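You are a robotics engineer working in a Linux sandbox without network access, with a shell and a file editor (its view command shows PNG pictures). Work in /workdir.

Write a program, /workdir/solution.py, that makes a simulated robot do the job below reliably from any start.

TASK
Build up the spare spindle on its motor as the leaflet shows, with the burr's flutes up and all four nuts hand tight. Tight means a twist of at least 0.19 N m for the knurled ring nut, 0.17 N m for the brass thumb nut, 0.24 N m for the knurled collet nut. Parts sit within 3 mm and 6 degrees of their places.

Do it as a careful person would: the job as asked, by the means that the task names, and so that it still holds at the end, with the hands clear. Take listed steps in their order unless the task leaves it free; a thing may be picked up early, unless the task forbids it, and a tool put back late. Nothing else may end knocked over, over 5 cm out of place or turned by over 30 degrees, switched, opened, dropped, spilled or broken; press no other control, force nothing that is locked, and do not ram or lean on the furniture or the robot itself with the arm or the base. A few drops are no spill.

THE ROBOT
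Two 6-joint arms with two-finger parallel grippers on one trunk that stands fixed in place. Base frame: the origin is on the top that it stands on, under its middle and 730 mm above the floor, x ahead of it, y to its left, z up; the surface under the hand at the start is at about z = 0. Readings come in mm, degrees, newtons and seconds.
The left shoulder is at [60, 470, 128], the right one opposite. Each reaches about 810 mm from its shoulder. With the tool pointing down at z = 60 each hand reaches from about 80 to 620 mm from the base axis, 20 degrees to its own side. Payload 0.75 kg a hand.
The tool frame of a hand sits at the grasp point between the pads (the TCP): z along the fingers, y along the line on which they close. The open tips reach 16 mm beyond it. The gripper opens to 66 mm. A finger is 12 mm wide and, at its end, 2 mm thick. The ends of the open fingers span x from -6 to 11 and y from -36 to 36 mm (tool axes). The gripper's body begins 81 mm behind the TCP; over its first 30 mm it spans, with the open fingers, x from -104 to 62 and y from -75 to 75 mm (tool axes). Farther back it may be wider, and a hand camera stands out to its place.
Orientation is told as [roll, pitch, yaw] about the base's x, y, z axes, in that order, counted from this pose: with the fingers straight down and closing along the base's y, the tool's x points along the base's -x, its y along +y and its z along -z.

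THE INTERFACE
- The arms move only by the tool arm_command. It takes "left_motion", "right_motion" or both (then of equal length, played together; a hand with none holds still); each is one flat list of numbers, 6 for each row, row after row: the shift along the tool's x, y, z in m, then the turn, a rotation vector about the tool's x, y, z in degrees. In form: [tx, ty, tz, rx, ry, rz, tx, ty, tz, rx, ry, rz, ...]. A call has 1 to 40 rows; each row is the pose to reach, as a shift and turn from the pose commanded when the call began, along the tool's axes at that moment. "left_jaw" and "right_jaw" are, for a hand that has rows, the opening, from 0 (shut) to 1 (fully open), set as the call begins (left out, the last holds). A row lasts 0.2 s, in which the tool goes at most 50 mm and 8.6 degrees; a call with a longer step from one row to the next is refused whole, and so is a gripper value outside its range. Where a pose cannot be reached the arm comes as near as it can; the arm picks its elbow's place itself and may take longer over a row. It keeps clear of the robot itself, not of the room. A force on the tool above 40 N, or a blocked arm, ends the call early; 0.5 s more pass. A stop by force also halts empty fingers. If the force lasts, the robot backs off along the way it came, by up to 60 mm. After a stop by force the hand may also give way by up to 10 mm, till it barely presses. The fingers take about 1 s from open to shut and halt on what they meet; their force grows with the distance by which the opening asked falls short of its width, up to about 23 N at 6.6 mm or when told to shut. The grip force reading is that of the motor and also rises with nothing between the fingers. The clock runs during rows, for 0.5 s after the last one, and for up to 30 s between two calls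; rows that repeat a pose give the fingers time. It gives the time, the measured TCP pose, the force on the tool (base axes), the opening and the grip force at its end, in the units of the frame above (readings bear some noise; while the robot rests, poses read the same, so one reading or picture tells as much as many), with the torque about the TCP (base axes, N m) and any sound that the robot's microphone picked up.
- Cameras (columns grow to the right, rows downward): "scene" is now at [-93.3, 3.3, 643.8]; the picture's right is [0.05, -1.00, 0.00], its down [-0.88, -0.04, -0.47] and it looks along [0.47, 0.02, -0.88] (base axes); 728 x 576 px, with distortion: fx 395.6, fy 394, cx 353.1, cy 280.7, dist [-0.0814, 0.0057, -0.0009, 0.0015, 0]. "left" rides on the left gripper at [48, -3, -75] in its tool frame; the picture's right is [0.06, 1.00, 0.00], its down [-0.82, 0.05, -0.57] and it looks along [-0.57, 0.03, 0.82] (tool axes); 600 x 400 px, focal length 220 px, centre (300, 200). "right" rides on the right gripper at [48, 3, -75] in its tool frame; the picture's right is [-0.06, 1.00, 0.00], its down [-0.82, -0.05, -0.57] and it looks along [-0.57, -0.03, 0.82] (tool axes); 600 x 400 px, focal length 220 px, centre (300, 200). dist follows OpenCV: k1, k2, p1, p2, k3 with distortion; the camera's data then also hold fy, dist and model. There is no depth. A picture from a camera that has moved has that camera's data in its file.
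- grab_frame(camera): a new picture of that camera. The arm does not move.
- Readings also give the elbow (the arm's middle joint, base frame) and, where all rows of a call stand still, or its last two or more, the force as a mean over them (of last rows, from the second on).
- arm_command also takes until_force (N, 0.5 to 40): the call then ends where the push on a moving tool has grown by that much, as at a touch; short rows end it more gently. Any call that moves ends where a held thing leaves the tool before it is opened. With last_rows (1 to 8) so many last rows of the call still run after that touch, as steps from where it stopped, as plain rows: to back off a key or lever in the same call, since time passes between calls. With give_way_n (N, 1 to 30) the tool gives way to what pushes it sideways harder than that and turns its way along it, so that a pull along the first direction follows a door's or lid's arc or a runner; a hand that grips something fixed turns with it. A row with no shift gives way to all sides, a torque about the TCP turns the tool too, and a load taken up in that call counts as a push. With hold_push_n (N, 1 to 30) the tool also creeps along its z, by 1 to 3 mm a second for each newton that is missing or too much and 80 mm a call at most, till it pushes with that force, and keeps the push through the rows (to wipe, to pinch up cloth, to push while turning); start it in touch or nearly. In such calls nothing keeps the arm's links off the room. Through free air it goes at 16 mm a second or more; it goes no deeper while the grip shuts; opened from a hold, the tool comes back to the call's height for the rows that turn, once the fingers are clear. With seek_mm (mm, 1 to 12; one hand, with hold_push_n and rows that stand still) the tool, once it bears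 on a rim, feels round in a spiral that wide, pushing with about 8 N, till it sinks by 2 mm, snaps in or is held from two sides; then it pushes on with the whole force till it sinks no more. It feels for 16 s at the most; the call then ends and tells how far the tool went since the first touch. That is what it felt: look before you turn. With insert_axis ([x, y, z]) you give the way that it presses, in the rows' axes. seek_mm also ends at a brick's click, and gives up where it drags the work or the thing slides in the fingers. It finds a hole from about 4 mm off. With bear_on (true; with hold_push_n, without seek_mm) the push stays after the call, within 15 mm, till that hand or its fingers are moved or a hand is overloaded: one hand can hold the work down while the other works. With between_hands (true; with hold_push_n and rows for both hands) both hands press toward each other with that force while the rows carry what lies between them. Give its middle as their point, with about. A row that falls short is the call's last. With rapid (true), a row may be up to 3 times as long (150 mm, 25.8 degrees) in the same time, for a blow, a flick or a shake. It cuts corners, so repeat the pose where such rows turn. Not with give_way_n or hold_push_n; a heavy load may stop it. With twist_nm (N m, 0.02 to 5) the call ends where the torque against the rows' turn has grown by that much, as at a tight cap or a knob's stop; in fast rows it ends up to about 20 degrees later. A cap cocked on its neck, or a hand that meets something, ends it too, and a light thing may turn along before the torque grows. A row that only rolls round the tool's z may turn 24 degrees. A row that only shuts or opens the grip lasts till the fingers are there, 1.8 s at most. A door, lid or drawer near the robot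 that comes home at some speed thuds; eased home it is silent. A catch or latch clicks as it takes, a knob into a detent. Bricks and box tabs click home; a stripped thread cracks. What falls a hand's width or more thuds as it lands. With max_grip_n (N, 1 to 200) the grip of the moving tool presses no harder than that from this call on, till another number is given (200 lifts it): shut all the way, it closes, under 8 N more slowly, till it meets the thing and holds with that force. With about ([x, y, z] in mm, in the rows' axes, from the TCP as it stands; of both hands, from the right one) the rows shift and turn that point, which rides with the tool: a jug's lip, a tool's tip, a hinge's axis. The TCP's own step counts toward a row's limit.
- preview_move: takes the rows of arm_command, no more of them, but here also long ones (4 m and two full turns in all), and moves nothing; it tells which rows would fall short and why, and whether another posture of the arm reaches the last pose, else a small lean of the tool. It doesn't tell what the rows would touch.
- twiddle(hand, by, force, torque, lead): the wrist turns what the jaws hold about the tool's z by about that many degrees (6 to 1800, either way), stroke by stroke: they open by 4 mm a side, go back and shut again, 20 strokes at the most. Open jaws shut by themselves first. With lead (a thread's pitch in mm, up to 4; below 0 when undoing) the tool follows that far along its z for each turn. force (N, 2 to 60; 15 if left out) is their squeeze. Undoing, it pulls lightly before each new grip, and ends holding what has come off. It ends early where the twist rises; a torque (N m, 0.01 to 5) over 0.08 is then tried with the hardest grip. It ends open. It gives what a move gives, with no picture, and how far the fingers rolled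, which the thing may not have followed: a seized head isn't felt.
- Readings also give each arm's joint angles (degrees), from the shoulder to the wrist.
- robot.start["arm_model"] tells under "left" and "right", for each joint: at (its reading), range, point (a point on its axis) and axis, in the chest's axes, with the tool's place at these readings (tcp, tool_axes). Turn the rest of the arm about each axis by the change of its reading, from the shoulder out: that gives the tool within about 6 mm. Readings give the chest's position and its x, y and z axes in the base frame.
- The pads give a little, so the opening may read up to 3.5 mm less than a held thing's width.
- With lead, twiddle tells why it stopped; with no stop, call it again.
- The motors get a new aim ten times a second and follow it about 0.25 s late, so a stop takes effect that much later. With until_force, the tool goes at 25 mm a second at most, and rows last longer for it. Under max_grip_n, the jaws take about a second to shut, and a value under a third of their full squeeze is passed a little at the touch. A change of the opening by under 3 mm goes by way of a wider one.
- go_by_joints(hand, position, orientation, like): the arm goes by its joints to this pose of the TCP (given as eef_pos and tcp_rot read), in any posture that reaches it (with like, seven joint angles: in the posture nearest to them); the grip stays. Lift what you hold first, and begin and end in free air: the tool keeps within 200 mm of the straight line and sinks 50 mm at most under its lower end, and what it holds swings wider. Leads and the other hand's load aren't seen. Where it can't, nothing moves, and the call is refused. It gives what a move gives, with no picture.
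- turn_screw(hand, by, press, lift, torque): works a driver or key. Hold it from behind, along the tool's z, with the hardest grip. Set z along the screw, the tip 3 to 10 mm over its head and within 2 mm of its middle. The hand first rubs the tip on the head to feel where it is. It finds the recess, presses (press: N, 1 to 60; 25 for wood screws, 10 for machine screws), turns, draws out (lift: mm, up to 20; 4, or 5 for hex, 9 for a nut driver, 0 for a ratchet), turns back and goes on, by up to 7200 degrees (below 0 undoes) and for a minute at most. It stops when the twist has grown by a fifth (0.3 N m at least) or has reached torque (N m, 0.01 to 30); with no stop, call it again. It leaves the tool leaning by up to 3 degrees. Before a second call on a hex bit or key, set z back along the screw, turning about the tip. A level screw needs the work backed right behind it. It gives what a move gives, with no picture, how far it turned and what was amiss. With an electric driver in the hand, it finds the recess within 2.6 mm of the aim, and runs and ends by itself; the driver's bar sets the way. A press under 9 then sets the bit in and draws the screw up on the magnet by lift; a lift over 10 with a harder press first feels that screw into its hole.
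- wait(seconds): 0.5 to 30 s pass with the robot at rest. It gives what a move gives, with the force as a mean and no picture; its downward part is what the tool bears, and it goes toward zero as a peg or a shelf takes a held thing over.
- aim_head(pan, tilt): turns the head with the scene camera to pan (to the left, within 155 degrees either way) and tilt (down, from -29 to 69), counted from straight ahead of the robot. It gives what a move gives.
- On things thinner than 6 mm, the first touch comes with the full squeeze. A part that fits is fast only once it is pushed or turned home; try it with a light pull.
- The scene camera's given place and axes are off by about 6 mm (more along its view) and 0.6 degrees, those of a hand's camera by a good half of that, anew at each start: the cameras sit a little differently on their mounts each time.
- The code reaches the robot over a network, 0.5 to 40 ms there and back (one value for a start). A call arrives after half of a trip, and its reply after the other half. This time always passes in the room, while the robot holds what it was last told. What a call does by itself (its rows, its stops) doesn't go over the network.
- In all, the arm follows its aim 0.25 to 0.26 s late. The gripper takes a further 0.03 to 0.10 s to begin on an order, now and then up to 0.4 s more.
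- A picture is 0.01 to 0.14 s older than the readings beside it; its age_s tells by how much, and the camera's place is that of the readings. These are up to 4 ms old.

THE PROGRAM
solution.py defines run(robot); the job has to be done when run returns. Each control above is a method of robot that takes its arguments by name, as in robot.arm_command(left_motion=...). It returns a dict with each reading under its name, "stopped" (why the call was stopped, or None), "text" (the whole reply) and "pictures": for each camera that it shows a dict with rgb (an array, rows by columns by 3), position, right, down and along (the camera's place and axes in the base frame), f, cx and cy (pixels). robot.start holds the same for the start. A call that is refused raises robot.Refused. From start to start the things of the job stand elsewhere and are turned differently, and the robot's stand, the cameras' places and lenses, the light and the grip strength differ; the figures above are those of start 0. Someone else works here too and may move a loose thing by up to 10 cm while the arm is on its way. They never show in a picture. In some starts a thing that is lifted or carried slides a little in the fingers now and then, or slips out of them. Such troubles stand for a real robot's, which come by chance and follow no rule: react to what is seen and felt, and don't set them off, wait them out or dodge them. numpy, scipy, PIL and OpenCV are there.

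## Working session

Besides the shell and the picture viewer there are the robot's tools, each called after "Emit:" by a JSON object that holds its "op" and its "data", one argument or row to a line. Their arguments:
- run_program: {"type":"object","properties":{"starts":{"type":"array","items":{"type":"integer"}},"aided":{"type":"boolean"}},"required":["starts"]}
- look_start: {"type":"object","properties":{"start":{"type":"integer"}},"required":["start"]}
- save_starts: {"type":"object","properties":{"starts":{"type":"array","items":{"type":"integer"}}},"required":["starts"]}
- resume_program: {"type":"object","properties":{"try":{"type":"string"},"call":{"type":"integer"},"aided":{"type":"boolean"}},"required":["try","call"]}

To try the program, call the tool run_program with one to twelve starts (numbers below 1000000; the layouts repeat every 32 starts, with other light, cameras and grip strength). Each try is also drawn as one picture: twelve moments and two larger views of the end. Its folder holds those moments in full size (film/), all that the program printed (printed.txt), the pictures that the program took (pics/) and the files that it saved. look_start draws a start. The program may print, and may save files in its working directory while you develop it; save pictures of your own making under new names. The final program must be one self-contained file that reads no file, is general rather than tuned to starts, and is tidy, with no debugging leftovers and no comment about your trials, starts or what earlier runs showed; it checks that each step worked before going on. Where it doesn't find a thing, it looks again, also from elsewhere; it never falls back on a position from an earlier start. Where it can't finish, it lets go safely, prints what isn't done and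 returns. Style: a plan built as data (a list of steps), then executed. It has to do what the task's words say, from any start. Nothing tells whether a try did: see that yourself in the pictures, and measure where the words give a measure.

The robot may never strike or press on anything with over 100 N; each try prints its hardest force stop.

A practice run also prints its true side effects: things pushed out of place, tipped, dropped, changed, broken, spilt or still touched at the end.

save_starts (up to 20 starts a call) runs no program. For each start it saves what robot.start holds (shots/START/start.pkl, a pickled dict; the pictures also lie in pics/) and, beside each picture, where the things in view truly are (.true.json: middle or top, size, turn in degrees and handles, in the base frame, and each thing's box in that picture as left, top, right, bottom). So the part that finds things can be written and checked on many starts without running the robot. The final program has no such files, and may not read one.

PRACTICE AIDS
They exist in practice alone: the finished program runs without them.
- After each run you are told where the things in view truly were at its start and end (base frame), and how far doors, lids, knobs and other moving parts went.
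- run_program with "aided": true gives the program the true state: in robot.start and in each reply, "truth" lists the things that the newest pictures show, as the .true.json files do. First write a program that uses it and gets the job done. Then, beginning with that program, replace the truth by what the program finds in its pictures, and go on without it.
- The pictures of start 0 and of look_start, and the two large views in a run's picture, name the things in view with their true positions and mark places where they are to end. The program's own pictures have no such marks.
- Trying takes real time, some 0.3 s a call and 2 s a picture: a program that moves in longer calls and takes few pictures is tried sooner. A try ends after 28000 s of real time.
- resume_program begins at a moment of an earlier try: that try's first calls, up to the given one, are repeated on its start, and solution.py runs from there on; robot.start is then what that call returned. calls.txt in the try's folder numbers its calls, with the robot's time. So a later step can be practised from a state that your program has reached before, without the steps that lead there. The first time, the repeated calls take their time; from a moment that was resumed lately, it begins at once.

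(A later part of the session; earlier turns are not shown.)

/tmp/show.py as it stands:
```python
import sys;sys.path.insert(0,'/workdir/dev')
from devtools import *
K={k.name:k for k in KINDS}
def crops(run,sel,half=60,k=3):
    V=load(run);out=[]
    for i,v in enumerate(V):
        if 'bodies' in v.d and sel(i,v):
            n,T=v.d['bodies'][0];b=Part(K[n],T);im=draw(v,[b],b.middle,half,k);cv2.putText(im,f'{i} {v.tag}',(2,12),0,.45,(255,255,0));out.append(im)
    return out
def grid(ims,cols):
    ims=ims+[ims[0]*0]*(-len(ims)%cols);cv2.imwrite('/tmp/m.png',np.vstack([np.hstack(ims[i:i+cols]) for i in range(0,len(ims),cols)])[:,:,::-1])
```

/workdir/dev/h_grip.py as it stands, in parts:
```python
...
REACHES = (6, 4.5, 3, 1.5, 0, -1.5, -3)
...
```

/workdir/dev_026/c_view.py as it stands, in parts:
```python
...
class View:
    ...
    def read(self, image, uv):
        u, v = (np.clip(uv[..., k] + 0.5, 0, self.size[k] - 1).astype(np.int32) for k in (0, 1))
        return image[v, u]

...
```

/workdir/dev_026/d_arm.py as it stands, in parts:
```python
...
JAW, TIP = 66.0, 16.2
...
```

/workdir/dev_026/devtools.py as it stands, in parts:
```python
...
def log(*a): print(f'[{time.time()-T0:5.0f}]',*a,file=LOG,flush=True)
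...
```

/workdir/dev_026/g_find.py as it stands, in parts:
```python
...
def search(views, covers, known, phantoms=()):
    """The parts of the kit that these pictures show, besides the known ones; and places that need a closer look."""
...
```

Emit:
{"op": "run_program", "data": {
  "starts": [205,206,215,218,220,208,216,201,212,223],
  "aided": true
}}

```text
start 205: the program ran to its end; ended at 1131 s after 807 calls; force stops 0; side effects: none; picture: runs/026_start205/film.png
truly, at the start (base frame, mm): steel dowel middle [337.0, 45.0, 27.0], turned 170.0 degrees; steel dowel middle [215.0, -234.0, 27.0], turned 153.0 degrees; end shield middle [406.0, 135.0, 20.0], turned -135.0 degrees; ball bearing middle [330.0, 367.0, 18.0], turned -74.0 degrees; ball bearing middle [283.0, 148.0, 18.0], turned -93.0 degrees; brass spacer middle [405.0, 276.0, 8.0], turned -76.0 degrees; nose housing middle [105.0, 283.0, 34.0], turned -163.0 degrees; dust ring middle [177.0, -131.0, 17.0], turned -157.0 degrees; spring collet middle [115.0, -147.0, 14.0], turned 113.0 degrees; gold trimming burr middle [335.0, -260.0, 43.0], turned -90.0 degrees; knurled ring nut middle [465.0, 20.0, 6.0], turned -114.0 degrees; brass thumb nut middle [92.0, -192.0, 8.0], turned 27.0 degrees; brass thumb nut middle [218.0, -321.0, 8.0], turned 108.0 degrees; knurled collet nut middle [133.0, -246.0, 24.0], turned -93.0 degrees; spindle motor middle [240.0, 30.0, 114.0], turned -90.0 degrees; spindle kit board middle [255.0, 30.0, 12.0], turned -90.0 degrees
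truly, at the end (base frame, mm): steel dowel middle [268.0, 58.0, 97.0], turned 99.0 degrees; steel dowel middle [212.0, 2.0, 97.0], turned 72.0 degrees; end shield middle [239.0, 30.0, 105.0], turned 90.0 degrees; nose housing middle [240.0, 29.0, 142.0], turned -90.0 degrees; dust ring middle [240.0, 30.0, 185.0], turned -152.0 degrees; spring collet middle [240.0, 30.0, 215.0], turned 130.0 degrees; gold trimming burr middle [240.0, 30.0, 233.0], turned -50.0 degrees; brass thumb nut middle [240.0, 79.0, 188.0], turned -25.0 degrees; brass thumb nut middle [240.0, -19.0, 188.0], turned 63.0 degrees; knurled collet nut middle [240.0, 30.0, 220.0], turned -102.0 degrees; spindle leaflet middle [518.0, -318.0, 133.0], turned -88.0 degrees; yellow tray middle [420.0, -755.0, 27.0], turned -90.0 degrees
The spindle is built up.

start 206: the program ran to its end; ended at 1237 s after 851 calls; force stops 0; side effects: none; picture: runs/026_start206/film.png
truly, at the start (base frame, mm): steel dowel middle [354.0, -287.0, 27.0], turned -127.0 degrees; steel dowel middle [452.0, -234.0, 4.0], turned -91.0 degrees; end shield middle [473.0, 303.0, 19.0], turned -31.0 degrees; ball bearing middle [412.0, 44.0, 18.0], turned -113.0 degrees; ball bearing middle [156.0, 191.0, 12.0], turned 155.0 degrees; brass spacer middle [454.0, 185.0, 8.0], turned 178.0 degrees; nose housing middle [254.0, 435.0, 29.0], turned -173.0 degrees; dust ring middle [242.0, -323.0, 12.0], turned 170.0 degrees; spring collet middle [438.0, -344.0, 14.0], turned -16.0 degrees; gold trimming burr middle [385.0, -260.0, 43.0], turned -90.0 degrees; knurled ring nut middle [228.0, -246.0, 18.0], turned -35.0 degrees; brass thumb nut middle [273.0, -93.0, 20.0], turned -70.0 degrees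; brass thumb nut middle [308.0, -186.0, 20.0], turned -147.0 degrees; knurled collet nut middle [252.0, -174.0, 24.0], turned -64.0 degrees; spindle motor middle [290.0, 30.0, 114.0], turned -90.0 degrees; spindle kit board middle [305.0, 30.0, 12.0], turned -90.0 degrees
truly, at the end (base frame, mm): steel dowel middle [262.0, 2.0, 97.0], turned -169.0 degrees; end shield middle [290.0, 30.0, 105.0], turned -90.0 degrees; nose housing middle [290.0, 30.0, 142.0], turned -90.0 degrees; dust ring middle [290.0, 31.0, 185.0], turned -30.0 degrees; spring collet middle [290.0, 31.0, 215.0], turned 8.0 degrees; gold trimming burr middle [290.0, 31.0, 233.0], turned 5.0 degrees; brass thumb nut middle [290.0, 79.0, 188.0], turned -19.0 degrees; brass thumb nut middle [290.0, -19.0, 188.0], turned -178.0 degrees; knurled collet nut middle [290.0, 30.0, 220.0], turned -65.0 degrees; spindle leaflet middle [567.0, -297.0, 133.0], turned -89.0 degrees
The spindle is built up.

start 215: the program ran to its end; ended at 1381 s after 907 calls; force stops 0; side effects: none; picture: runs/026_start215/film.png
truly, at the start (base frame, mm): steel dowel middle [451.0, -83.0, 4.0], turned 90.0 degrees; steel dowel middle [185.0, 99.0, 27.0], turned -135.0 degrees; end shield middle [146.0, 236.0, 19.0], turned 61.0 degrees; ball bearing middle [207.0, 413.0, 6.0], turned -26.0 degrees; ball bearing middle [471.0, 421.0, 6.0], turned -160.0 degrees; brass spacer middle [469.0, 316.0, 8.0], turned -149.0 degrees; nose housing middle [502.0, 10.0, 29.0], turned 83.0 degrees; dust ring middle [439.0, -269.0, 15.0], turned -127.0 degrees; spring collet middle [160.0, -138.0, 8.0], turned -98.0 degrees; gold trimming burr middle [385.0, -260.0, 43.0], turned -90.0 degrees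; knurled ring nut middle [256.0, -251.0, 18.0], turned 22.0 degrees; brass thumb nut middle [194.0, -188.0, 20.0], turned 39.0 degrees; brass thumb nut middle [268.0, -340.0, 8.0], turned 62.0 degrees; knurled collet nut middle [412.0, -333.0, 12.0], turned -127.0 degrees; spindle motor middle [290.0, 30.0, 114.0], turned -90.0 degrees; spindle kit board middle [305.0, 30.0, 12.0], turned -90.0 degrees
truly, at the end (base frame, mm): steel dowel middle [262.0, 2.0, 97.0], turned -142.0 degrees; steel dowel middle [318.0, 58.0, 97.0], turned 106.0 degrees; end shield middle [290.0, 30.0, 105.0], turned 90.0 degrees; nose housing middle [290.0, 30.0, 142.0], turned 90.0 degrees; dust ring middle [290.0, 31.0, 185.0], turned -62.0 degrees; spring collet middle [290.0, 31.0, 215.0], turned 116.0 degrees; gold trimming burr middle [290.0, 31.0, 233.0], turned -20.0 degrees; brass thumb nut middle [290.0, 79.0, 188.0], turned 50.0 degrees; brass thumb nut middle [290.0, -19.0, 188.0], turned 64.0 degrees; knurled collet nut middle [290.0, 30.0, 220.0], turned -163.0 degrees; spindle leaflet middle [574.0, -270.0, 133.0], turned -90.0 degrees
The spindle is built up.

start 218: the program ran to its end; ended at 1164 s after 854 calls; force stops 0; side effects: none; picture: runs/026_start218/film.png
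truly, at the start (base frame, mm): steel dowel middle [194.0, -94.0, 27.0], turned 170.0 degrees; steel dowel middle [451.0, -99.0, 4.0], turned -89.0 degrees; end shield middle [398.0, 216.0, 23.0], turned -5.0 degrees; ball bearing middle [55.0, 328.0, 6.0], turned -90.0 degrees; ball bearing middle [228.0, 237.0, 18.0], turned 63.0 degrees; brass spacer middle [250.0, 409.0, 8.0], turned -32.0 degrees; nose housing middle [465.0, 338.0, 38.0], turned -148.0 degrees; dust ring middle [280.0, -370.0, 5.0], turned 177.0 degrees; spring collet middle [427.0, -36.0, 26.0], turned -156.0 degrees; gold trimming burr middle [385.0, -260.0, 43.0], turned -90.0 degrees; knurled ring nut middle [308.0, -159.0, 18.0], turned 63.0 degrees; brass thumb nut middle [464.0, 21.0, 8.0], turned -28.0 degrees; brass thumb nut middle [197.0, -198.0, 20.0], turned 167.0 degrees; knurled collet nut middle [274.0, -270.0, 24.0], turned -57.0 degrees; spindle motor middle [290.0, 30.0, 114.0], turned -90.0 degrees; spindle kit board middle [305.0, 30.0, 12.0], turned -90.0 degrees
truly, at the end (base frame, mm): steel dowel middle [318.0, 58.0, 97.0], turned 85.0 degrees; steel dowel middle [262.0, 2.0, 97.0], turned 156.0 degrees; end shield middle [290.0, 30.0, 105.0], turned -90.0 degrees; nose housing middle [289.0, 30.0, 142.0], turned 90.0 degrees; dust ring middle [289.0, 30.0, 185.0], turned 157.0 degrees; spring collet middle [290.0, 31.0, 215.0], turned -155.0 degrees; gold trimming burr middle [290.0, 31.0, 233.0], turned -20.0 degrees; brass thumb nut middle [290.0, 79.0, 188.0], turned -50.0 degrees; brass thumb nut middle [290.0, -19.0, 188.0], turned 122.0 degrees; knurled collet nut middle [290.0, 30.0, 220.0], turned -156.0 degrees; spindle leaflet middle [565.0, -234.0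, 133.0], turned -90.0 degrees
The spindle is built up.

start 220: the program ran to its end; ended at 1440 s after 960 calls; force stops 0; side effects: none; picture: runs/026_start220/film.png
truly, at the start (base frame, mm): steel dowel middle [201.0, -43.0, 27.0], turned 55.0 degrees; steel dowel middle [168.0, 105.0, 15.0], turned -147.0 degrees; end shield middle [326.0, 199.0, 23.0], turned -171.0 degrees; ball bearing middle [77.0, 338.0, 6.0], turned 25.0 degrees; ball bearing middle [503.0, 212.0, 6.0], turned 53.0 degrees; brass spacer middle [303.0, 381.0, 15.0], turned 170.0 degrees; nose housing middle [84.0, 200.0, 29.0], turned 104.0 degrees; dust ring middle [170.0, -195.0, 15.0], turned -81.0 degrees; spring collet middle [449.0, -65.0, 8.0], turned 92.0 degrees; gold trimming burr middle [385.0, -260.0, 43.0], turned -90.0 degrees; knurled ring nut middle [272.0, -176.0, 18.0], turned 38.0 degrees; brass thumb nut middle [425.0, -267.0, 20.0], turned -66.0 degrees; brass thumb nut middle [446.0, -171.0, 8.0], turned 166.0 degrees; knurled collet nut middle [335.0, -231.0, 24.0], turned 125.0 degrees; spindle motor middle [290.0, 30.0, 114.0], turned -90.0 degrees; spindle kit board middle [305.0, 30.0, 12.0], turned -90.0 degrees
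truly, at the end (base frame, mm): steel dowel middle [262.0, 4.0, 97.0], turned 1.0 degrees; steel dowel middle [317.0, 60.0, 97.0], turned 102.0 degrees; end shield middle [289.0, 32.0, 105.0], turned 91.0 degrees; nose housing middle [289.0, 32.0, 142.0], turned -89.0 degrees; dust ring middle [289.0, 32.0, 185.0], turned 161.0 degrees; spring collet middle [290.0, 32.0, 215.0], turned -33.0 degrees; gold trimming burr middle [290.0, 32.0, 233.0], turned -30.0 degrees; brass thumb nut middle [290.0, -17.0, 188.0], turned -55.0 degrees; brass thumb nut middle [289.0, 81.0, 188.0], turned -103.0 degrees; knurled collet nut middle [289.0, 32.0, 220.0], turned 170.0 degrees; spindle leaflet middle [574.0, -270.0, 133.0], turned -90.0 degrees
The spindle is built up.

start 208: the program ran to its end; ended at 1189 s after 856 calls; force stops 0; side effects: none; picture: runs/026_start208/film.png
truly, at the start (base frame, mm): steel dowel middle [172.0, -263.0, 15.0], turned 22.0 degrees; steel dowel middle [452.0, -232.0, 15.0], turned -16.0 degrees; end shield middle [461.0, 183.0, 20.0], turned -14.0 degrees; ball bearing middle [63.0, 291.0, 6.0], turned 29.0 degrees; ball bearing middle [557.0, 300.0, 6.0], turned -72.0 degrees; brass spacer middle [222.0, 411.0, 8.0], turned -173.0 degrees; nose housing middle [298.0, 310.0, 50.0], turned -165.0 degrees; dust ring middle [387.0, -54.0, 17.0], turned 163.0 degrees; spring collet middle [456.0, 34.0, 14.0], turned -176.0 degrees; gold trimming burr middle [385.0, -260.0, 43.0], turned -90.0 degrees; knurled ring nut middle [247.0, -205.0, 18.0], turned 122.0 degrees; brass thumb nut middle [178.0, 206.0, 20.0], turned -124.0 degrees; brass thumb nut middle [385.0, 73.0, 20.0], turned 23.0 degrees; knurled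 collet nut middle [461.0, -269.0, 15.0], turned 95.0 degrees; spindle motor middle [290.0, 30.0, 114.0], turned -90.0 degrees; spindle kit board middle [305.0, 30.0, 12.0], turned -90.0 degrees
truly, at the end (base frame, mm): steel dowel middle [261.0, 3.0, 97.0], turned 35.0 degrees; steel dowel middle [318.0, 58.0, 97.0], turned -72.0 degrees; end shield middle [290.0, 31.0, 105.0], turned -90.0 degrees; nose housing middle [289.0, 31.0, 142.0], turned 90.0 degrees; dust ring middle [290.0, 31.0, 185.0], turned 148.0 degrees; spring collet middle [289.0, 30.0, 215.0], turned 169.0 degrees; gold trimming burr middle [290.0, 30.0, 233.0], turned -30.0 degrees; brass thumb nut middle [290.0, 79.0, 188.0], turned -152.0 degrees; brass thumb nut middle [289.0, -19.0, 188.0], turned -97.0 degrees; knurled collet nut middle [290.0, 30.0, 220.0], turned -17.0 degrees; spindle leaflet middle [579.0, -277.0, 133.0], turned -91.0 degrees
The spindle is built up.

start 216: the program ran to its end; ended at 1182 s after 848 calls; force stops 0; side effects: none; picture: runs/026_start216/film.png
truly, at the start (base frame, mm): steel dowel middle [363.0, -327.0, 4.0], turned 0.0 degrees; steel dowel middle [251.0, -217.0, 27.0], turned -167.0 degrees; end shield middle [461.0, 346.0, 19.0], turned -96.0 degrees; ball bearing middle [324.0, 378.0, 15.0], turned -96.0 degrees; ball bearing middle [215.0, 342.0, 18.0], turned -129.0 degrees; brass spacer middle [152.0, 276.0, 8.0], turned 102.0 degrees; nose housing middle [337.0, 258.0, 50.0], turned -118.0 degrees; dust ring middle [249.0, -114.0, 17.0], turned 5.0 degrees; spring collet middle [333.0, -94.0, 26.0], turned -23.0 degrees; gold trimming burr middle [385.0, -260.0, 43.0], turned -90.0 degrees; knurled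 ring nut middle [409.0, -315.0, 15.0], turned 158.0 degrees; brass thumb nut middle [127.0, 206.0, 8.0], turned 49.0 degrees; brass thumb nut middle [388.0, 43.0, 20.0], turned -53.0 degrees; knurled collet nut middle [240.0, -327.0, 12.0], turned 112.0 degrees; spindle motor middle [290.0, 30.0, 114.0], turned -90.0 degrees; spindle kit board middle [305.0, 30.0, 12.0], turned -90.0 degrees
truly, at the end (base frame, mm): steel dowel middle [262.0, 2.0, 97.0], turned 123.0 degrees; steel dowel middle [319.0, 58.0, 97.0], turned 124.0 degrees; end shield middle [291.0, 30.0, 105.0], turned -90.0 degrees; nose housing middle [290.0, 30.0, 142.0], turned -91.0 degrees; dust ring middle [290.0, 30.0, 185.0], turned 20.0 degrees; spring collet middle [290.0, 29.0, 215.0], turned -11.0 degrees; gold trimming burr middle [290.0, 29.0, 233.0], turned -19.0 degrees; brass thumb nut middle [290.0, 79.0, 188.0], turned 56.0 degrees; brass thumb nut middle [290.0, -19.0, 188.0], turned -106.0 degrees; knurled collet nut middle [290.0, 30.0, 220.0], turned -135.0 degrees; spindle leaflet middle [550.0, -264.0, 133.0], turned -91.0 degrees
The spindle is built up.

start 201: the program ran to its end; ended at 1262 s after 872 calls; force stops 0; side effects: none; picture: runs/026_start201/film.png
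truly, at the start (base frame, mm): steel dowel middle [140.0, -178.0, 15.0], turned -112.0 degrees; steel dowel middle [201.0, -150.0, 27.0], turned 58.0 degrees; end shield middle [459.0, 52.0, 20.0], turned 34.0 degrees; ball bearing middle [65.0, 224.0, 6.0], turned 168.0 degrees; ball bearing middle [499.0, 179.0, 6.0], turned -18.0 degrees; brass spacer middle [376.0, 245.0, 20.0], turned 5.0 degrees; nose housing middle [308.0, 413.0, 38.0], turned -89.0 degrees; dust ring middle [261.0, -192.0, 17.0], turned -34.0 degrees; spring collet middle [345.0, -334.0, 8.0], turned -26.0 degrees; gold trimming burr middle [385.0, -260.0, 43.0], turned -90.0 degrees; knurled ring nut middle [193.0, -218.0, 18.0], turned -116.0 degrees; brass thumb nut middle [352.0, 149.0, 20.0], turned 82.0 degrees; brass thumb nut middle [160.0, 130.0, 11.0], turned -88.0 degrees; knurled collet nut middle [269.0, -336.0, 15.0], turned -180.0 degrees; spindle motor middle [290.0, 30.0, 114.0], turned -90.0 degrees; spindle kit board middle [305.0, 30.0, 12.0], turned -90.0 degrees
truly, at the end (base frame, mm): steel dowel middle [262.0, 2.0, 97.0], turned -15.0 degrees; steel dowel middle [318.0, 57.0, 97.0], turned -32.0 degrees; end shield middle [290.0, 29.0, 105.0], turned 90.0 degrees; nose housing middle [290.0, 30.0, 142.0], turned -90.0 degrees; dust ring middle [290.0, 30.0, 185.0], turned -70.0 degrees; spring collet middle [290.0, 30.0, 215.0], turned 86.0 degrees; gold trimming burr middle [290.0, 30.0, 233.0], turned -96.0 degrees; brass thumb nut middle [290.0, 79.0, 188.0], turned 80.0 degrees; brass thumb nut middle [290.0, -19.0, 188.0], turned -71.0 degrees; knurled collet nut middle [290.0, 30.0, 220.0], turned 62.0 degrees; spindle leaflet middle [561.0, -274.0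, 133.0], turned -86.0 degrees
The spindle is built up.

start 212: the program ran to its end; ended at 1408 s after 951 calls; force stops 0; side effects: none; picture: runs/026_start212/film.png
truly, at the start (base frame, mm): steel dowel middle [266.0, -308.0, 27.0], turned -15.0 degrees; steel dowel middle [303.0, -83.0, 27.0], turned 26.0 degrees; end shield middle [208.0, 416.0, 18.0], turned 42.0 degrees; ball bearing middle [332.0, 392.0, 12.0], turned 167.0 degrees; ball bearing middle [577.0, 239.0, 6.0], turned -164.0 degrees; brass spacer middle [403.0, 414.0, 8.0], turned -127.0 degrees; nose housing middle [92.0, 113.0, 29.0], turned 111.0 degrees; dust ring middle [277.0, -257.0, 17.0], turned 89.0 degrees; spring collet middle [388.0, -297.0, 26.0], turned 140.0 degrees; gold trimming burr middle [385.0, -260.0, 43.0], turned -90.0 degrees; knurled ring nut middle [126.0, -244.0, 6.0], turned -135.0 degrees; brass thumb nut middle [424.0, -16.0, 20.0], turned 152.0 degrees; brass thumb nut middle [449.0, -238.0, 11.0], turned -91.0 degrees; knurled collet nut middle [288.0, -348.0, 12.0], turned -77.0 degrees; spindle motor middle [290.0, 30.0, 114.0], turned -90.0 degrees; spindle leaflet middle [575.0, -274.0, 133.0], turned -91.0 degrees
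truly, at the end (base frame, mm): steel dowel middle [318.0, 59.0, 97.0], turned -124.0 degrees; end shield middle [290.0, 31.0, 105.0], turned -90.0 degrees; nose housing middle [290.0, 30.0, 142.0], turned 90.0 degrees; dust ring middle [290.0, 31.0, 185.0], turned 67.0 degrees; spring collet middle [290.0, 30.0, 215.0], turned 150.0 degrees; gold trimming burr middle [290.0, 30.0, 233.0], turned -20.0 degrees; brass thumb nut middle [290.0, 80.0, 188.0], turned -162.0 degrees; brass thumb nut middle [290.0, -18.0, 188.0], turned 25.0 degrees; knurled collet nut middle [290.0, 31.0, 220.0], turned 121.0 degrees; spindle leaflet middle [575.0, -274.0, 133.0], turned -91.0 degrees
The spindle is built up.

start 223: the program ran to its end; ended at 1133 s after 804 calls; force stops 0; side effects: none; picture: runs/026_start223/film.png
truly, at the start (base frame, mm): steel dowel middle [340.0, -70.0, 15.0], turned 28.0 degrees; steel dowel middle [343.0, 82.0, 15.0], turned -134.0 degrees; end shield middle [265.0, 195.0, 23.0], turned -90.0 degrees; ball bearing middle [389.0, 199.0, 6.0], turned -15.0 degrees; ball bearing middle [-5.0, 314.0, 6.0], turned 86.0 degrees; brass spacer middle [325.0, 294.0, 20.0], turned -66.0 degrees; nose housing middle [110.0, 187.0, 50.0], turned 33.0 degrees; dust ring middle [70.0, -223.0, 15.0], turned -107.0 degrees; spring collet middle [383.0, -8.0, 14.0], turned -41.0 degrees; gold trimming burr middle [285.0, -260.0, 43.0], turned -90.0 degrees; knurled ring nut middle [186.0, -157.0, 18.0], turned 78.0 degrees; brass thumb nut middle [292.0, 102.0, 20.0], turned -124.0 degrees; brass thumb nut middle [191.0, -321.0, 10.0], turned 64.0 degrees; knurled collet nut middle [289.0, -10.0, 24.0], turned -126.0 degrees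; spindle motor middle [190.0, 30.0, 114.0], turned -90.0 degrees; spindle leaflet middle [477.0, -263.0, 133.0], turned -88.0 degrees
truly, at the end (base frame, mm): steel dowel middle [162.0, 3.0, 97.0], turned -12.0 degrees; steel dowel middle [218.0, 59.0, 97.0], turned 111.0 degrees; end shield middle [190.0, 31.0, 105.0], turned -91.0 degrees; nose housing middle [189.0, 32.0, 142.0], turned 90.0 degrees; dust ring middle [190.0, 31.0, 185.0], turned 140.0 degrees; spring collet middle [190.0, 31.0, 215.0], turned -35.0 degrees; gold trimming burr middle [190.0, 30.0, 233.0], turned -65.0 degrees; brass thumb nut middle [190.0, 80.0, 188.0], turned -178.0 degrees; brass thumb nut middle [190.0, -18.0, 188.0], turned -149.0 degrees; knurled collet nut middle [190.0, 31.0, 220.0], turned -76.0 degrees; spindle leaflet middle [477.0, -263.0, 133.0], turned -88.0 degrees; yellow tray middle [370.0, -755.0, 27.0], turned -90.0 degrees
The spindle is built up.
```

```bash
cd /workdir; for s in 205 206 215 218 220 208 216 201 212 223; do echo "--- $s"; /tmp/L 026 $s | awk '/^==/{h=$0} /TROUBLE|peck|MOTOR|NO VIEW|^ #|Traceback/{if(h){print h;h=""}print}' | cut -c1-130 | awk '/peck/{printf "%s", $0; p=1; next} {if(p)print ""; p=0; print}'; echo; done
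```

```text
--- 205

--- 206

--- 215
== steel dowel (111.2, 57)
 TROUBLE the steel dowel is not between the fingers (192.2, 96)
 TROUBLE the steel dowel is not where it was (199.9, 100)
== nose housing (658.6, 410)
 # 422 arm_command stopped in row 8 (left hand): the held thing left the tool
 TROUBLE the nose housing slipped from the fingers (688.7, 423)

--- 218

--- 220
== nose housing (562.2, 395)
 peck 126.7
== brass thumb nut (632.6, 448)
 MOTOR [-1. 1.94 0.07] TRUE [ -1. 1. 114.] tilt 0 yaw -90.0
== spring collet (1041.4, 726)
 TROUBLE the spring collet is not between the fingers (1120.4, 760)
 TROUBLE the spring collet is not where it was (1131.2, 765)
 # 780 arm_command heard: thud | stopped in row 13 (right hand): the held thing left the tool
 TROUBLE the spring collet slipped from the fingers (1167.1, 781)
 TROUBLE the spring collet does not sit right (1263.3, 839)

--- 208
== brass thumb nut (563.6, 416)
 peck 186.7
--- 216
== steel dowel (109.0, 64)
 peck 95.7
--- 201
== ball bearing (337.4, 223)
 TROUBLE the ball bearing is not between the fingers (352.0, 231)
 TROUBLE the ball bearing is not where it was (357.6, 235)
== dust ring (992.6, 687)
 peck 217.7
--- 212

--- 223
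```

```bash
cd /workdir; for s in 205 206 215 218 220 208 216 201 212 223; do echo "--- $s"; /tmp/L 026 $s | awk '/^==/{if(l)print n": "l; l="";n=$2" "$3} /^ W /{if($2>0.12) l=l" "substr($2,1,5) substr($3,1,1) $4} END{if(l)print n": "l}' | sed 's/0\././g; s/knurled //; s/brass //' ; done
```

```text
--- 205
ring:  .205S5 .26S5 .205S3
thumb:  .150S5
thumb:  .185S6 .240S7 .185S9
thumb:  .185S5 .240S3 .185S2
collet:  .255S1 .31S1 .255S1
--- 206
ring:  .205S3 .26S4 .205S3
thumb:  .150S13 .150S4
thumb:  .185S2 .240S4 .185S5
thumb:  .185r31 .185r31 .185S4 .240S4 .185S2
collet:  .255S4 .31S3 .255S2
--- 215
ring:  .205S4 .26S5 .205S3
thumb:  .150S2
thumb:  .185S7 .240S8 .185S9
thumb:  .185r31 .185S10 .240S13 .240S3 .185S2
collet:  .255S19 .255S3 .31S3 .255S1
--- 218
ring:  .205S3 .26S3 .205S2
thumb:  .150S21 .150S4
thumb:  .185S8 .240S6 .185S12 .185S12
thumb:  .185S29 .185S3 .240S8 .185S2
collet:  .255S5 .31S2 .255S1
--- 220
ring:  .205S5 .26S5 .205S3
thumb:  .150S17 .150S9
thumb:  .185S5 .240S6 .185S2
thumb:  .185S22 .185S4 .240S7 .185S2
collet:  .255S6 .31S3 .255S2
--- 208
ring:  .205S3 .26S3 .205S3
thumb:  .150S5
thumb:  .185S21 .185S4 .240S5 .185S2
thumb:  .185r31 .185S23 .185S11 .240S7 .185S2
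collet:  .255S3 .31S2 .255S2
--- 216
ring:  .205S3 .26S3 .205S2
thumb:  .150S7
thumb:  .185S20 .185S4 .240S5 .185S2
thumb:  .185S14 .185S6 .240r18 .240r18 .240S8 .185S2
collet:  .255S10 .31S15 .31S3 .255S2
--- 201
ring:  .205S4 .26S3 .205S2
thumb:  .150S4
thumb:  .185S22 .185S24 .185S25 .185S4 .240r19 .240r18 .240r18 .185S29 .185S1
thumb:  .185r30 .185S11 .240r19 .240S17 .240r18 .185S16 .185S28 .185S1
collet:  .255S22 .255S3 .31S3 .255S1
--- 212
ring:  .205S6 .26S4 .205S2
thumb:  .150S6
thumb:  .185S3 .240S12 .240S3 .185S14 .185S15 .185S15
thumb:  .185S18 .185S4 .240S8 .185S2
collet:  .255S23 .255S3 .31S2 .255S1
--- 223
ring:  .205S5 .26S4 .205S3
thumb:  .150S2
thumb:  .185S17 .185S4 .240r18 .240S11 .185S2
thumb:  .185r30 .185r31 .185S7 .240r18 .240S8 .185S1
collet:  .255S2 .31S1 .255S1
```

```bash
cd /workdir; /tmp/L 026 215 | awk '/^== steel/{n++} n==1' | grep -v -E 'down|fits' | cut -c1-170 | head -24; echo; /tmp/L 026 220 | awk '/^== spring/{p=1} /^== gold/{p=0} p' | grep -v -E 'down|fits' | cut -c1-170 | head -50; echo;  /tmp/L 026 201 | grep -B6 -A5 'TROUBLE the ball bearing is not between' | cut -c1-170
```

```text
== steel dowel (44.6, 27)
 inspect steel dowel [-104.64 68.7 26.95] 0 True 0.89 28 TRUE [-105. 69. 27.] tilt 0 yaw -135.0
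 inspect steel dowel [-104.75 69.03 27.07] 0 True 0.86 52 TRUE [-105. 69. 27.] tilt 0 yaw -135.0
 grip steel dowel left 2.7 lean 20 [10.21 0. 32.75] to [28 28] 1 [-76. 6. 122. 15. 35. -43.] [-49. 31. 68. -22. 87. 113.]
 close 0.72 [ 0.15 0.1 -0.01 -0.16 0.05 -0. ] 0.77 TRUE [-105. 69. 27.] tilt 0 yaw -135.0
 at [ 0.69 -0.09 0.32 -0.06 -0.17 0.22] [-0.7, 4.0, 2.1]
 shut 6.6 [-0.05 0.06 1.13 -0.06 -0.08 -0.07]
 held foot [ 27.2 26.94 116.44] mid [ 27.5 27.11 131.34] 1.3 TRUE [ 27. 27. 131.] tilt 1 yaw 110.0
 sits 0.66 0.66 [27.99 27.95 82.02] 0.3
 TRUE [28. 28. 97.] tilt 0 yaw 109.0 (111.2, 57)

== spring collet (1041.4, 726)
 inspect spring collet [159.73 -94.77 7.63] 83 True 0.72 20 TRUE [159. -95. 8.] tilt 83 yaw 91.0
 inspect spring collet [159.67 -94.95 7.67] 83 True 0.81 65 TRUE [159. -95. 8.] tilt 83 yaw 91.0
 grip spring collet right 19.3 lean 90 [-21. 0. 10.2] to [ 17. -169.] 0 [ 46. 47. 56. -3. 74. -137.] [ 52. 21. 101. 2. 66. -2.]
 close 0.81 [-0.19 0. -0.02 1.28 0.5 -0.1 ] 0.83 TRUE [159. -95. 8.] tilt 83 yaw 91.0
 at [-0.74 0.04 1.11 -0.08 -0.02 -0.02] [-2.7, -2.2, -1.6]
 shut 15.1 [-0.25 0.57 1.06 -0.18 -0.02 -0.02]
 held foot [ 15.75 -170.95 33.39] mid [ 7.63 -181.63 34.92] 83.5 TRUE [ 7. -182. 36.] tilt 82 yaw -40.0
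 inspect spring collet [ 8.55 -179.54 19.55] 84 True 0.64 28 TRUE [ 9. -180. 20.] tilt 83 yaw -40.0
 inspect spring collet [ 8.94 -179.99 19.57] 84 True 0.66 65 TRUE [ 9. -180. 20.] tilt 83 yaw -40.0
 grip spring collet right 11.3 lean 50 [19.62 0. 32.48] to [0 0] 1 [ 62. 4. 136. -67. 21. -115.] [66. 6. 94. -8. 32. 12.]
 close 0.9 [ 0.03 0.29 0.22 -0.55 0.06 0.02] 0.85 TRUE [ 9. -180. 20.] tilt 83 yaw -40.0
 at [ 0.3 -0.44 -0.23 0.14 -0.04 0.19] [2.4, 2.7, -3.6]
 shut 0.0 [ 2.82 0.51 -2.46 -0.01 0.46 0.25]
 TROUBLE the spring collet is not between the fingers (1120.4, 760)
 inspect spring collet [ 24.5 -171.67 19.66] 84 True 0.21 -7 TRUE [ 41. -172. 20.] tilt 83 yaw 177.0
 TROUBLE the spring collet is not where it was (1131.2, 765)
 found [('g collet', [41.0, -173.0, 20.0], 84, 0.94)] unclear []
 inspect spring collet [ 41.51 -172.33 19.62] 83 True 0.61 30 TRUE [ 41. -172. 20.] tilt 83 yaw 177.0
 inspect spring collet [ 40.74 -172.81 20.09] 83 True 0.66 72 TRUE [ 41. -172. 20.] tilt 83 yaw 177.0
 grip spring collet right 12.6 lean 70 [23.61 -0. 25.57] to [0 0] 1 [ 50. 37. 73. 3. 91. -48.] [ 43. 40. 53. 71. 97. -97.]
 close 0.74 [-0.01 -0.04 -0.34 -0.67 -0.19 0.05] 0.74 TRUE [ 41. -172. 20.] tilt 83 yaw 177.0
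 at [-0.13 -0.56 0.05 0.01 -0.14 -0.17] [4.1, 5.2, -1.2]
 shut 13.0 [-0.3 -0.64 -2.29 0.39 -0.37 -0.13]
 # 780 arm_command heard: thud | stopped in row 13 (right hand): the held thing left the tool
 TROUBLE the spring collet slipped from the fingers (1167.1, 781)
 sits 0.4 0.4 [ -1.4 1.98 200.96] 1.4
 TRUE [ 41. -80. 20.] tilt 83 yaw -78.0 (1180.2, 787)
 found [('ing burr', [95.0, -290.0, 42.0], 1, 0.76), ('llet nut', [45.0, -261.0, 24.0], 0, 0.86), ('g collet', [41.0, -80.0, 20.0], 84, 0.68)] unclear []
 inspect spring collet [ 41.05 -79.23 19.61] 84 True 0.67 26 TRUE [ 41. -80. 20.] tilt 83 yaw -78.0
 inspect spring collet [ 40.9 -79.81 19.61] 84 True 0.71 52 TRUE [ 41. -80. 20.] tilt 83 yaw -78.0
 grip spring collet right 9.8 lean 60 [21.92 -0. 29.2 ] to [0 0] 1 [45. 45. 61. 27. 88. 26.] [ 76. 8. 97. -58. 38. 73.]
 close 0.76 [-0.09 -0.66 -0.17 -0.42 -0.04 -0. ] 0.66 TRUE [ 41. -80. 20.] tilt 83 yaw -78.0
 at [-0.74 -0.33 0.22 -0.07 -0.18 0.07] [4.5, 2.9, 1.1]
 shut 15.0 [-0.11 -0.58 0.22 0.02 0.07 -0.04]
 held foot [ -1.91 0.14 225.24] mid [ -1.64 0.47 238.73] 1.8 TRUE [ -2. -1. 239.] tilt 1 yaw -36.0
 sits 0.77 0.79 [ -1.82 1.81 202.4 ] 8.8
 TRUE [ 0. 2. 215.] tilt 0 yaw -36.0 (1263.3, 839)
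 TROUBLE the spring collet does not sit right (1263.3, 839)
 sits 0.76 0.76 [ -0.63 2.08 202.16] 1.2
 TRUE [ 0. 2. 215.] tilt 0 yaw -36.0 (1271.7, 842)

== ball bearing (337.4, 223)
 inspect ball bearing [209.26 149.36 5.8 ] 0 True 0.91 213 TRUE [209. 149. 6.] tilt 0 yaw -18.0
 grip ball bearing left 1.0 lean 10 [ 2.22 -0. 20.09] to [0 0] 1 [-34. 34. 81. -0. 54. -6.] [-63. 20. 75. -0. 74. -5.]
 close 1.0 [-0.17 -0.05 -0.08 -0.17 -0.02 -0.01] 0.89 TRUE [209. 149. 6.] tilt 0 yaw -18.0
 at [-0.18 -0.2 -0.71 -0.02 0.05 -0.02] [-0.5, -0.3, 2.3]
 shut 0.0 [ 0.24 -0.07 0.53 0.11 0.25 0.08]
 TROUBLE the ball bearing is not between the fingers (352.0, 231)
 inspect ball bearing [221.59 148.19 23.4 ] 90 True 0.16 -21 TRUE [264. 181. 6.] tilt 0 yaw -18.0
 TROUBLE the ball bearing is not where it was (357.6, 235)
 found [(' bearing', [265.0, 181.0, 6.0], 0, 0.89)] unclear []
 inspect ball bearing [264.46 181.21 5.88] 0 True 0.87 200 TRUE [264. 181. 6.] tilt 0 yaw -18.0
 grip ball bearing left 1.0 lean 10 [ 2.22 0. 20.09] to [0 0] 1 [-27. 40. 70. -1. 59. 1.] [-63. 20. 75. -0. 74. -5.]
```

View /workdir/runs/026_start220/film.png

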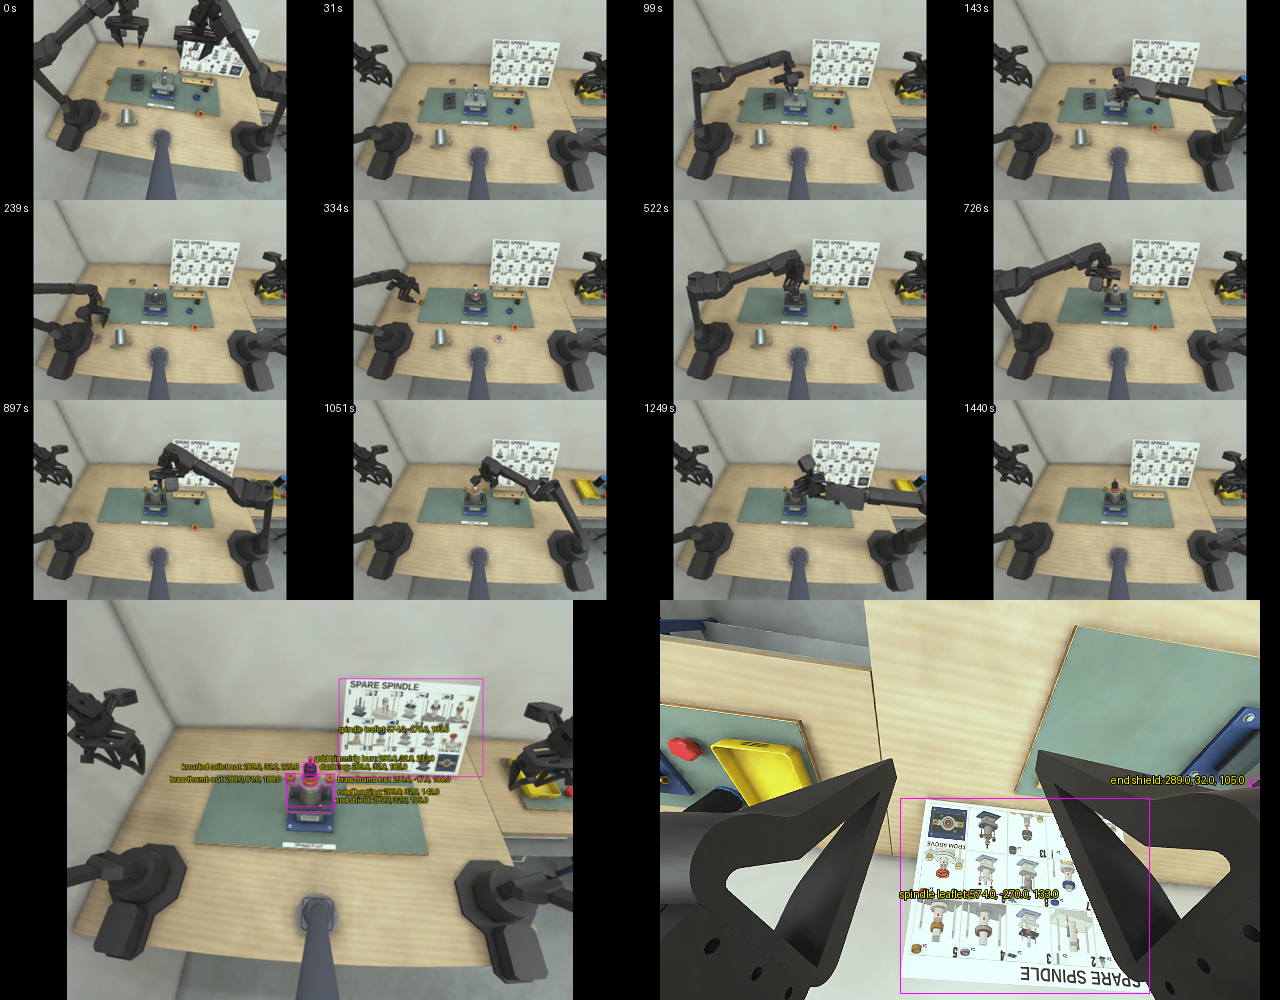

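```bash
cd /workdir; cat > /tmp/bite.py <<'EOF'
import sys,glob,re,collections;sys.path.insert(0,'/tmp')
from show import *
S=collections.defaultdict(list)
for r in sorted(glob.glob('/workdir/runs/02[13456789]_start*')+glob.glob('/workdir/runs/03?_start*')):
    try:L=open(r+'/log.txt').read().split('\n')
    except Exception:continue
    for i,l in enumerate(L):
        m=re.search(r'grip (.*) (left|right) (\S+) lean (\d+) \[(.*?)\] to \[(.*?)\] (\S+)',l)
        if not m:continue
        k=K[m[1]];lean=int(m[4]);x,y,z=map(float,m[5].split());a=math.radians(lean)
        best=min(((abs(min(2,lean/10)+s*h*math.sin(a)-x)+abs(TIP-re_+h*math.cos(a)-z),h,re_,s) for h in k.heights for re_ in REACHES for s in(1,-1)))
        _,h,re_,s=best;ext=(k.shape.high[2]-h) if lean<90 else h
        bite=re_+min(ext,6/max(1e-6,math.sin(a)))*abs(math.cos(a))
        out='ok';gap=None
        for l2 in L[i+1:]:
            if ' grip ' in l2 or '==' in l2:break
            if g:=re.search(r'shut (\S+)',l2):gap=gap or float(g[1])
            if 'TROUBLE' in l2:out=' '.join(l2.split('(')[0].split()[-4:]);break
        S[k.name,round(bite*2)/2 if bite<5 else 9].append((r[14:].replace('_start','.'),lean,gap,out))
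for (n,b),v in sorted(S.items()):
    bad=[e for e in v if 'fingers' in e[3]]
    print(n[-10:],b,len(v),'leans',sorted({e[1] for e in v}),'bad',len(bad),[(e[0],e[2],e[3][:7]) for e in bad][:5] if b<9 else '')
EOF
export OPENBLAS_NUM_THREADS=1; timeout 200 python /tmp/bite.py; /tmp/L 026 215 | awk '/^== steel/{n++} n==2' | grep -v -E 'down|fits' | cut -c1-170 | head -20
```

```text
ll bearing 4.0 1 leans [40] bad 0 []
ll bearing 9 106 leans [0, 10, 20, 30, 40] bad 3 
ass spacer 3.0 1 leans [30] bad 0 []
ass spacer 9 50 leans [0, 10, 20] bad 0 
 thumb nut 1.5 2 leans [50] bad 0 []
 thumb nut 2.0 1 leans [130] bad 0 []
 thumb nut 3.0 3 leans [50] bad 0 []
 thumb nut 9 148 leans [0, 10, 20, 30, 50, 90, 100, 110, 140] bad 2 
dust ring 3.0 3 leans [40] bad 0 []
dust ring 9 46 leans [0, 10, 20] bad 0 
end shield 4.0 1 leans [40] bad 1 [('021.63', 46.0, 'slipped')]
end shield 4.5 38 leans [30] bad 1 [('021.63', 45.8, 'slipped')]
end shield 9 18 leans [10, 30] bad 1 
mming burr 9 49 leans [20, 30] bad 0 
collet nut 9 51 leans [10, 20, 30, 40, 50, 100, 110] bad 0 
d ring nut 3.0 2 leans [0] bad 0 []
d ring nut 3.5 1 leans [40] bad 0 []
d ring nut 9 48 leans [10, 20, 30] bad 1 
se housing 0.5 2 leans [70] bad 1 [('024.155', 56.3, 'slipped')]
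se housing 2.0 2 leans [50, 70] bad 0 []
se housing 4.5 3 leans [90] bad 0 []
se housing 9 65 leans [10, 20, 50, 60, 70, 90, 100, 110] bad 2 
ing collet -1.5 1 leans [70] bad 0 []
ing collet 0.0 1 leans [70] bad 1 [('026.220', 13.0, 'slipped')]
ing collet 0.5 1 leans [60] bad 0 []
ing collet 1.0 3 leans [50] bad 2 [('021.28', 0.0, 'not bet'), ('026.220', 0.0, 'not bet')]
ing collet 1.5 1 leans [70] bad 0 []
ing collet 2.0 1 leans [60] bad 0 []
ing collet 9 49 leans [10, 20, 30, 40, 70, 90] bad 1 
teel dowel 0.0 3 leans [60] bad 1 [('025.186', 0.0, 'not bet')]
teel dowel 0.5 16 leans [50, 60, 70, 110] bad 1 [('026.215', 0.1, 'not bet')]
teel dowel 1.0 5 leans [80, 100] bad 0 []
teel dowel 4.0 2 leans [40] bad 2 [('024.151', 0.0, 'not bet'), ('024.151', 0.0, 'not bet')]
teel dowel 9 93 leans [10, 20, 30, 40, 50, 60] bad 1 
== steel dowel (111.2, 57)
 inspect steel dowel [ 162.07 -112.44 3.51] 90 True 0.92 20 TRUE [ 161. -113. 4.] tilt 90 yaw 90.0
 inspect steel dowel [ 162.14 -112.12 3.34] 90 True 0.64 28 TRUE [ 161. -113. 4.] tilt 90 yaw 90.0
 grip steel dowel right 14.3 lean 80 [-12.77 -0. 18.8 ] to [ 19. -217.] 0 [48. 41. 68. -9. 64. 55.] [ 50. 7. 123. -1. 40. 2.]
 close 0.94 [-0.04 0.77 -0.56 -1.29 -0.01 -0. ] 0.89 TRUE [ 161. -113. 4.] tilt 90 yaw 90.0
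 at [-0.23 -0.73 0.23 0.09 0.14 -0.03] [-4.1, -4.7, 0.3]
 shut 6.6 [-0.43 0.47 -0.23 0.06 0.04 -0.23]
 held foot [ 19.06 -216.61 31.12] mid [ 9.48 -228.01 31.2 ] 89.7 TRUE [ 8. -228. 32.] tilt 90 yaw 139.0
 inspect steel dowel [ 7.47 -229.58 15.52] 90 True 0.5 15 TRUE [ 8. -228. 16.] tilt 90 yaw 139.0
 inspect steel dowel [ 7.94 -229.6 15.34] 90 True 0.42 21 TRUE [ 8. -228. 16.] tilt 90 yaw 139.0
 inspect steel dowel [ 7.47 -229.12 15.54] 90 True 0.43 34 TRUE [ 8. -228. 16.] tilt 90 yaw 139.0
 grip steel dowel right 6.0 lean 50 [20.39 -0. 34.63] to [-28 -28] 1 [ 49. 41. 75. -1. 102. 3.] [ 82. 15. 105. -64. 42. 97.]
 close 0.88 [ 0. -0.86 -0.1 -0.2 -0.01 0.01] 0.55 TRUE [ 8. -228. 16.] tilt 90 yaw 139.0
 at [ 0.3 -0.11 -0.86 0.02 -0.04 -0.14] [-2.4, -4.5, -0.6]
 shut 0.1 [-0.02 -0.1 -1.91 -0.27 -0.25 -0.14]
 TROUBLE the steel dowel is not between the fingers (192.2, 96)
 inspect steel dowel [ 14.12 -225.08 26.9 ] 0 True 0.15 -8 TRUE [ 48. -184. 16.] tilt 90 yaw -43.0
 TROUBLE the steel dowel is not where it was (199.9, 100)
 found [('el dowel', [49.0, -185.0, 16.0], 90, 0.91)] unclear [('el dowel', [49.0, -185.0, 16.0], 18), ('el dowel', [169.0, -68.0, 4.0], 4), ('el dowel', [206.0, -74.0, 1
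 inspect steel dowel [ 48.58 -184.17 15.49] 90 True 0.57 19 TRUE [ 48. -184. 16.] tilt 90 yaw -43.0
```

```bash
cd /workdir; cat dev/plantest.py; grep -n "def hand_clouds" -B22 -A16 dev/d_arm.py; grep -h "grip spring collet" runs/02[0-6]_start*/log.txt | grep -v 'to \[0 0\]' | cut -c1-140
```

```text
import os,sys;sys.path.insert(0,'/workdir/dev');os.chdir('/tmp')
from devtools import *
from truth import things
def fake(s):
    L,m=things(s);stand=shift(-m[0],-m[1]);arms=[]
    for h in HANDS:
        a=Arm.__new__(Arm);a.hand=h;a.root=a.foot=stand@pose(p=SHOULDERS[h]);a.errors=np.zeros(len(DOUBT));a.drift=np.eye(4);a.gap=66;a.lens=LENSES[h];a.load=None;a.refuses=lambda T,a=a:norm((a.root-T)[:2,3])<150;a.q=RESTS[h];arms.append(a)
    f=f'/workdir/dev/layouts/{s}.pkl';K={k.name:k for k in KINDS}
    if not os.path.exists(f):
        st=pickle.load(open(f'/workdir/shots/{s}/start.pkl','rb'));p=st['pictures']['scene'];v=View(p,camera_of(p));v.camera=inv(find_motor(v))@v.camera
        foot=find_leaflet(v);P=[]
        for t in L:
            k=K.get(t['name']);xy=t['p'][:2]
            if not k:continue
            if t['tilt']<3 or t['tilt']>177:R=rz(t['yaw']+90)@ry(t['tilt'])
            elif t['tilt']<80:R=tipped(downhill(xy,k.shape.radius+5) or 0,t['tilt'])@rz(t['yaw']+90)
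            else:R=locate(k,[v],xy,3,[]).T[:3,:3];R=tipped(heading(R[:,2]),k.lying)@rz(heading(R[:,2]))
            T=rested(k.shape,R,xy) if k is not BURR else shift(*BURR_HOLE,MAT)
            if 3<t['tilt']<80:T[2,3]+=t['p'][2]-carry(T,k.shape.middle)[2]
            P.append((k.name,T))
        os.makedirs('/workdir/dev/layouts',exist_ok=True);pickle.dump((foot,P),open(f,'wb'))
    foot,P=pickle.load(open(f,'rb'))
    return stand,arms,[Part(K[n],T) for n,T in P],[Body(SHEET,foot@SHEET_LEAN),Body(SHEET_FOOT,foot)]
if __name__=='__main__':
  for s in map(int,sys.argv[1:]):
    stand,arms,P,LF=fake(s);t0=time.time();out=[]
    for st in PLAN:
        k=st.kind;C=[p for p in P if p.kind is k and not p.fitted]
        if not C:print('  missing',k.name);P.append(Part(k,st.place.pose()));P[-1].fitted=True;continue
        p=max(C,key=lambda p:p.middle[1]*np.sign(st.place.at[1]+.5));line=f'  {k.name:20}{p.middle[:2].round()} {round(p.tilt)}';n=0;worst=0
        for n in range(5):
            B=[Body(RIG,np.eye(4))]+fixtures(stand)+LF+[o for o in P if o is not p]
            g=plan_grip(p,st.place,st.leans,arms,B)
            if not g:line+=' NONE';worst=99;break
            z=g.hold[:3,2];worst=max(worst,g.cost)
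            line+=f" | {g.arm.hand[0]} c{g.cost:.1f} lean {np.degrees(np.arctan2(-z[0],-z[2])):.0f} world {angle(g.take[:3,2],-UP):.0f}"+('' if g.place is st.place else f" to {np.round(g.place.at)} {angle(g.place.stance[:,2],UP):.0f}")
            a=g.arm;a.load=None;a.gap=66;a.q=RESTS[a.hand];q1=a.joints(g.take@shift(z=-BACK_OFF))
            try:
                t1=time.time();route(a,q1,B+[p]);a.q=a.joints(shift(z=LIFT)@g.take);a.gap=k.width;a.load=Part(k,g.hold)
                route(a,a.joints(g.place.pose(g.spin,g.place.top+18)@inv(g.hold)),B)
                if time.time()-t1>4:line+=f' SLOWROUTE {time.time()-t1:.0f}';worst=max(worst,8)
            except Trouble as e:line+=' NOROUTE'+str(a.load is not None);worst=99
            a.load=None;a.gap=66
            p.T=g.place.pose(g.spin)
            if g.place is st.place:break
        if n or worst>7.5:print(s,line,flush=True)
        p.T=st.place.pose(0,st.thread and st.thread.home);p.fitted=True
    print('layout',s,stand[0,3],round(time.time()-t0),flush=True)
89-
90-
91-def droop(q):
92-    """By how much the arm's own weight draws the joints past their aim."""
93-    return np.array([0, 0.003 * (wrist_reach(q) - 270), 0, 0, 0.15, 0])
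94-
95-
96-def both_fingers(points, gap):
97-    points = points + (0, gap / 2, 0)
98-    return np.r_[points, points * (1, -1, 1)]
99-
100-
101-@functools.cache
102-def finger_skin():
103-    heights = np.r_[np.arange(16.5, -8, -3.0), np.arange(-11, -82, -7.0)]
104-    rings = np.array([np.interp(-heights, -np.array(FINGER)[:, 0], column) for column in np.array(FINGER).T]).T
105-    return np.array([(x, y, z) for z, x0, x1, y0, y1 in rings
106-                     for x in np.linspace(x0, x1, 7) for y in np.linspace(y0, y1, 4)
107-                     if x in (x0, x1) or y in (y0, y1)])
108-
109-
110-@functools.cache
111:def hand_clouds(*gaps):
112-    """The fingertips at these openings, and the rest of the hand."""
113-    fingers = np.concatenate([both_fingers(finger_skin(), gap) for gap in gaps])
114-    tips = fingers[:, 2] > -5
115-    return Cloud(fingers[tips]), Cloud(np.r_[fingers[~tips], PALM.skin(6)[0]], 32)
116-
117-
118-class FingerEdges:
119-    """The open fingers as a shape that can be fitted in their own camera's picture."""
120-    middle = np.zeros(3)
121-
122-    @staticmethod
123-    def edges(eye, step):
124-        share = np.linspace(0.12, 0.88, 14)[:, None, None]
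125-        points = (FINGER_EDGES[:, 0] * (1 - share) + FINGER_EDGES[:, 1] * share).reshape(-1, 3)
126-        tangents = np.tile(unit(FINGER_EDGES[:, 1] - FINGER_EDGES[:, 0]), (len(share), 1))
127-        return both_fingers(points, JAW), both_fingers(tangents, 0)
[ 2284]   grip spring collet right 21.3 lean 90 [-21.   -0.   10.2] to [ -55. -266.] 0 [  46.   47.   56.   -3.   74. -137.] [ 52.   2. 129.
[ 2356]   grip spring collet right 19.3 lean 90 [-21.   -0.   10.2] to [  17. -169.] 0 [  46.   47.   56.   -3.   74. -137.] [ 52.  21. 101.
[ 2191]   grip spring collet right 19.3 lean 90 [-21.    0.   10.2] to [  17. -169.] 0 [  46.   47.   56.   -3.   74. -137.] [ 52.  21. 101.
[ 1276]   grip spring collet right 19.3 lean 90 [-21.    0.   10.2] to [  17. -169.] 0 [  46.   47.   56.   -3.   74. -137.] [ 52.  21. 101.
```

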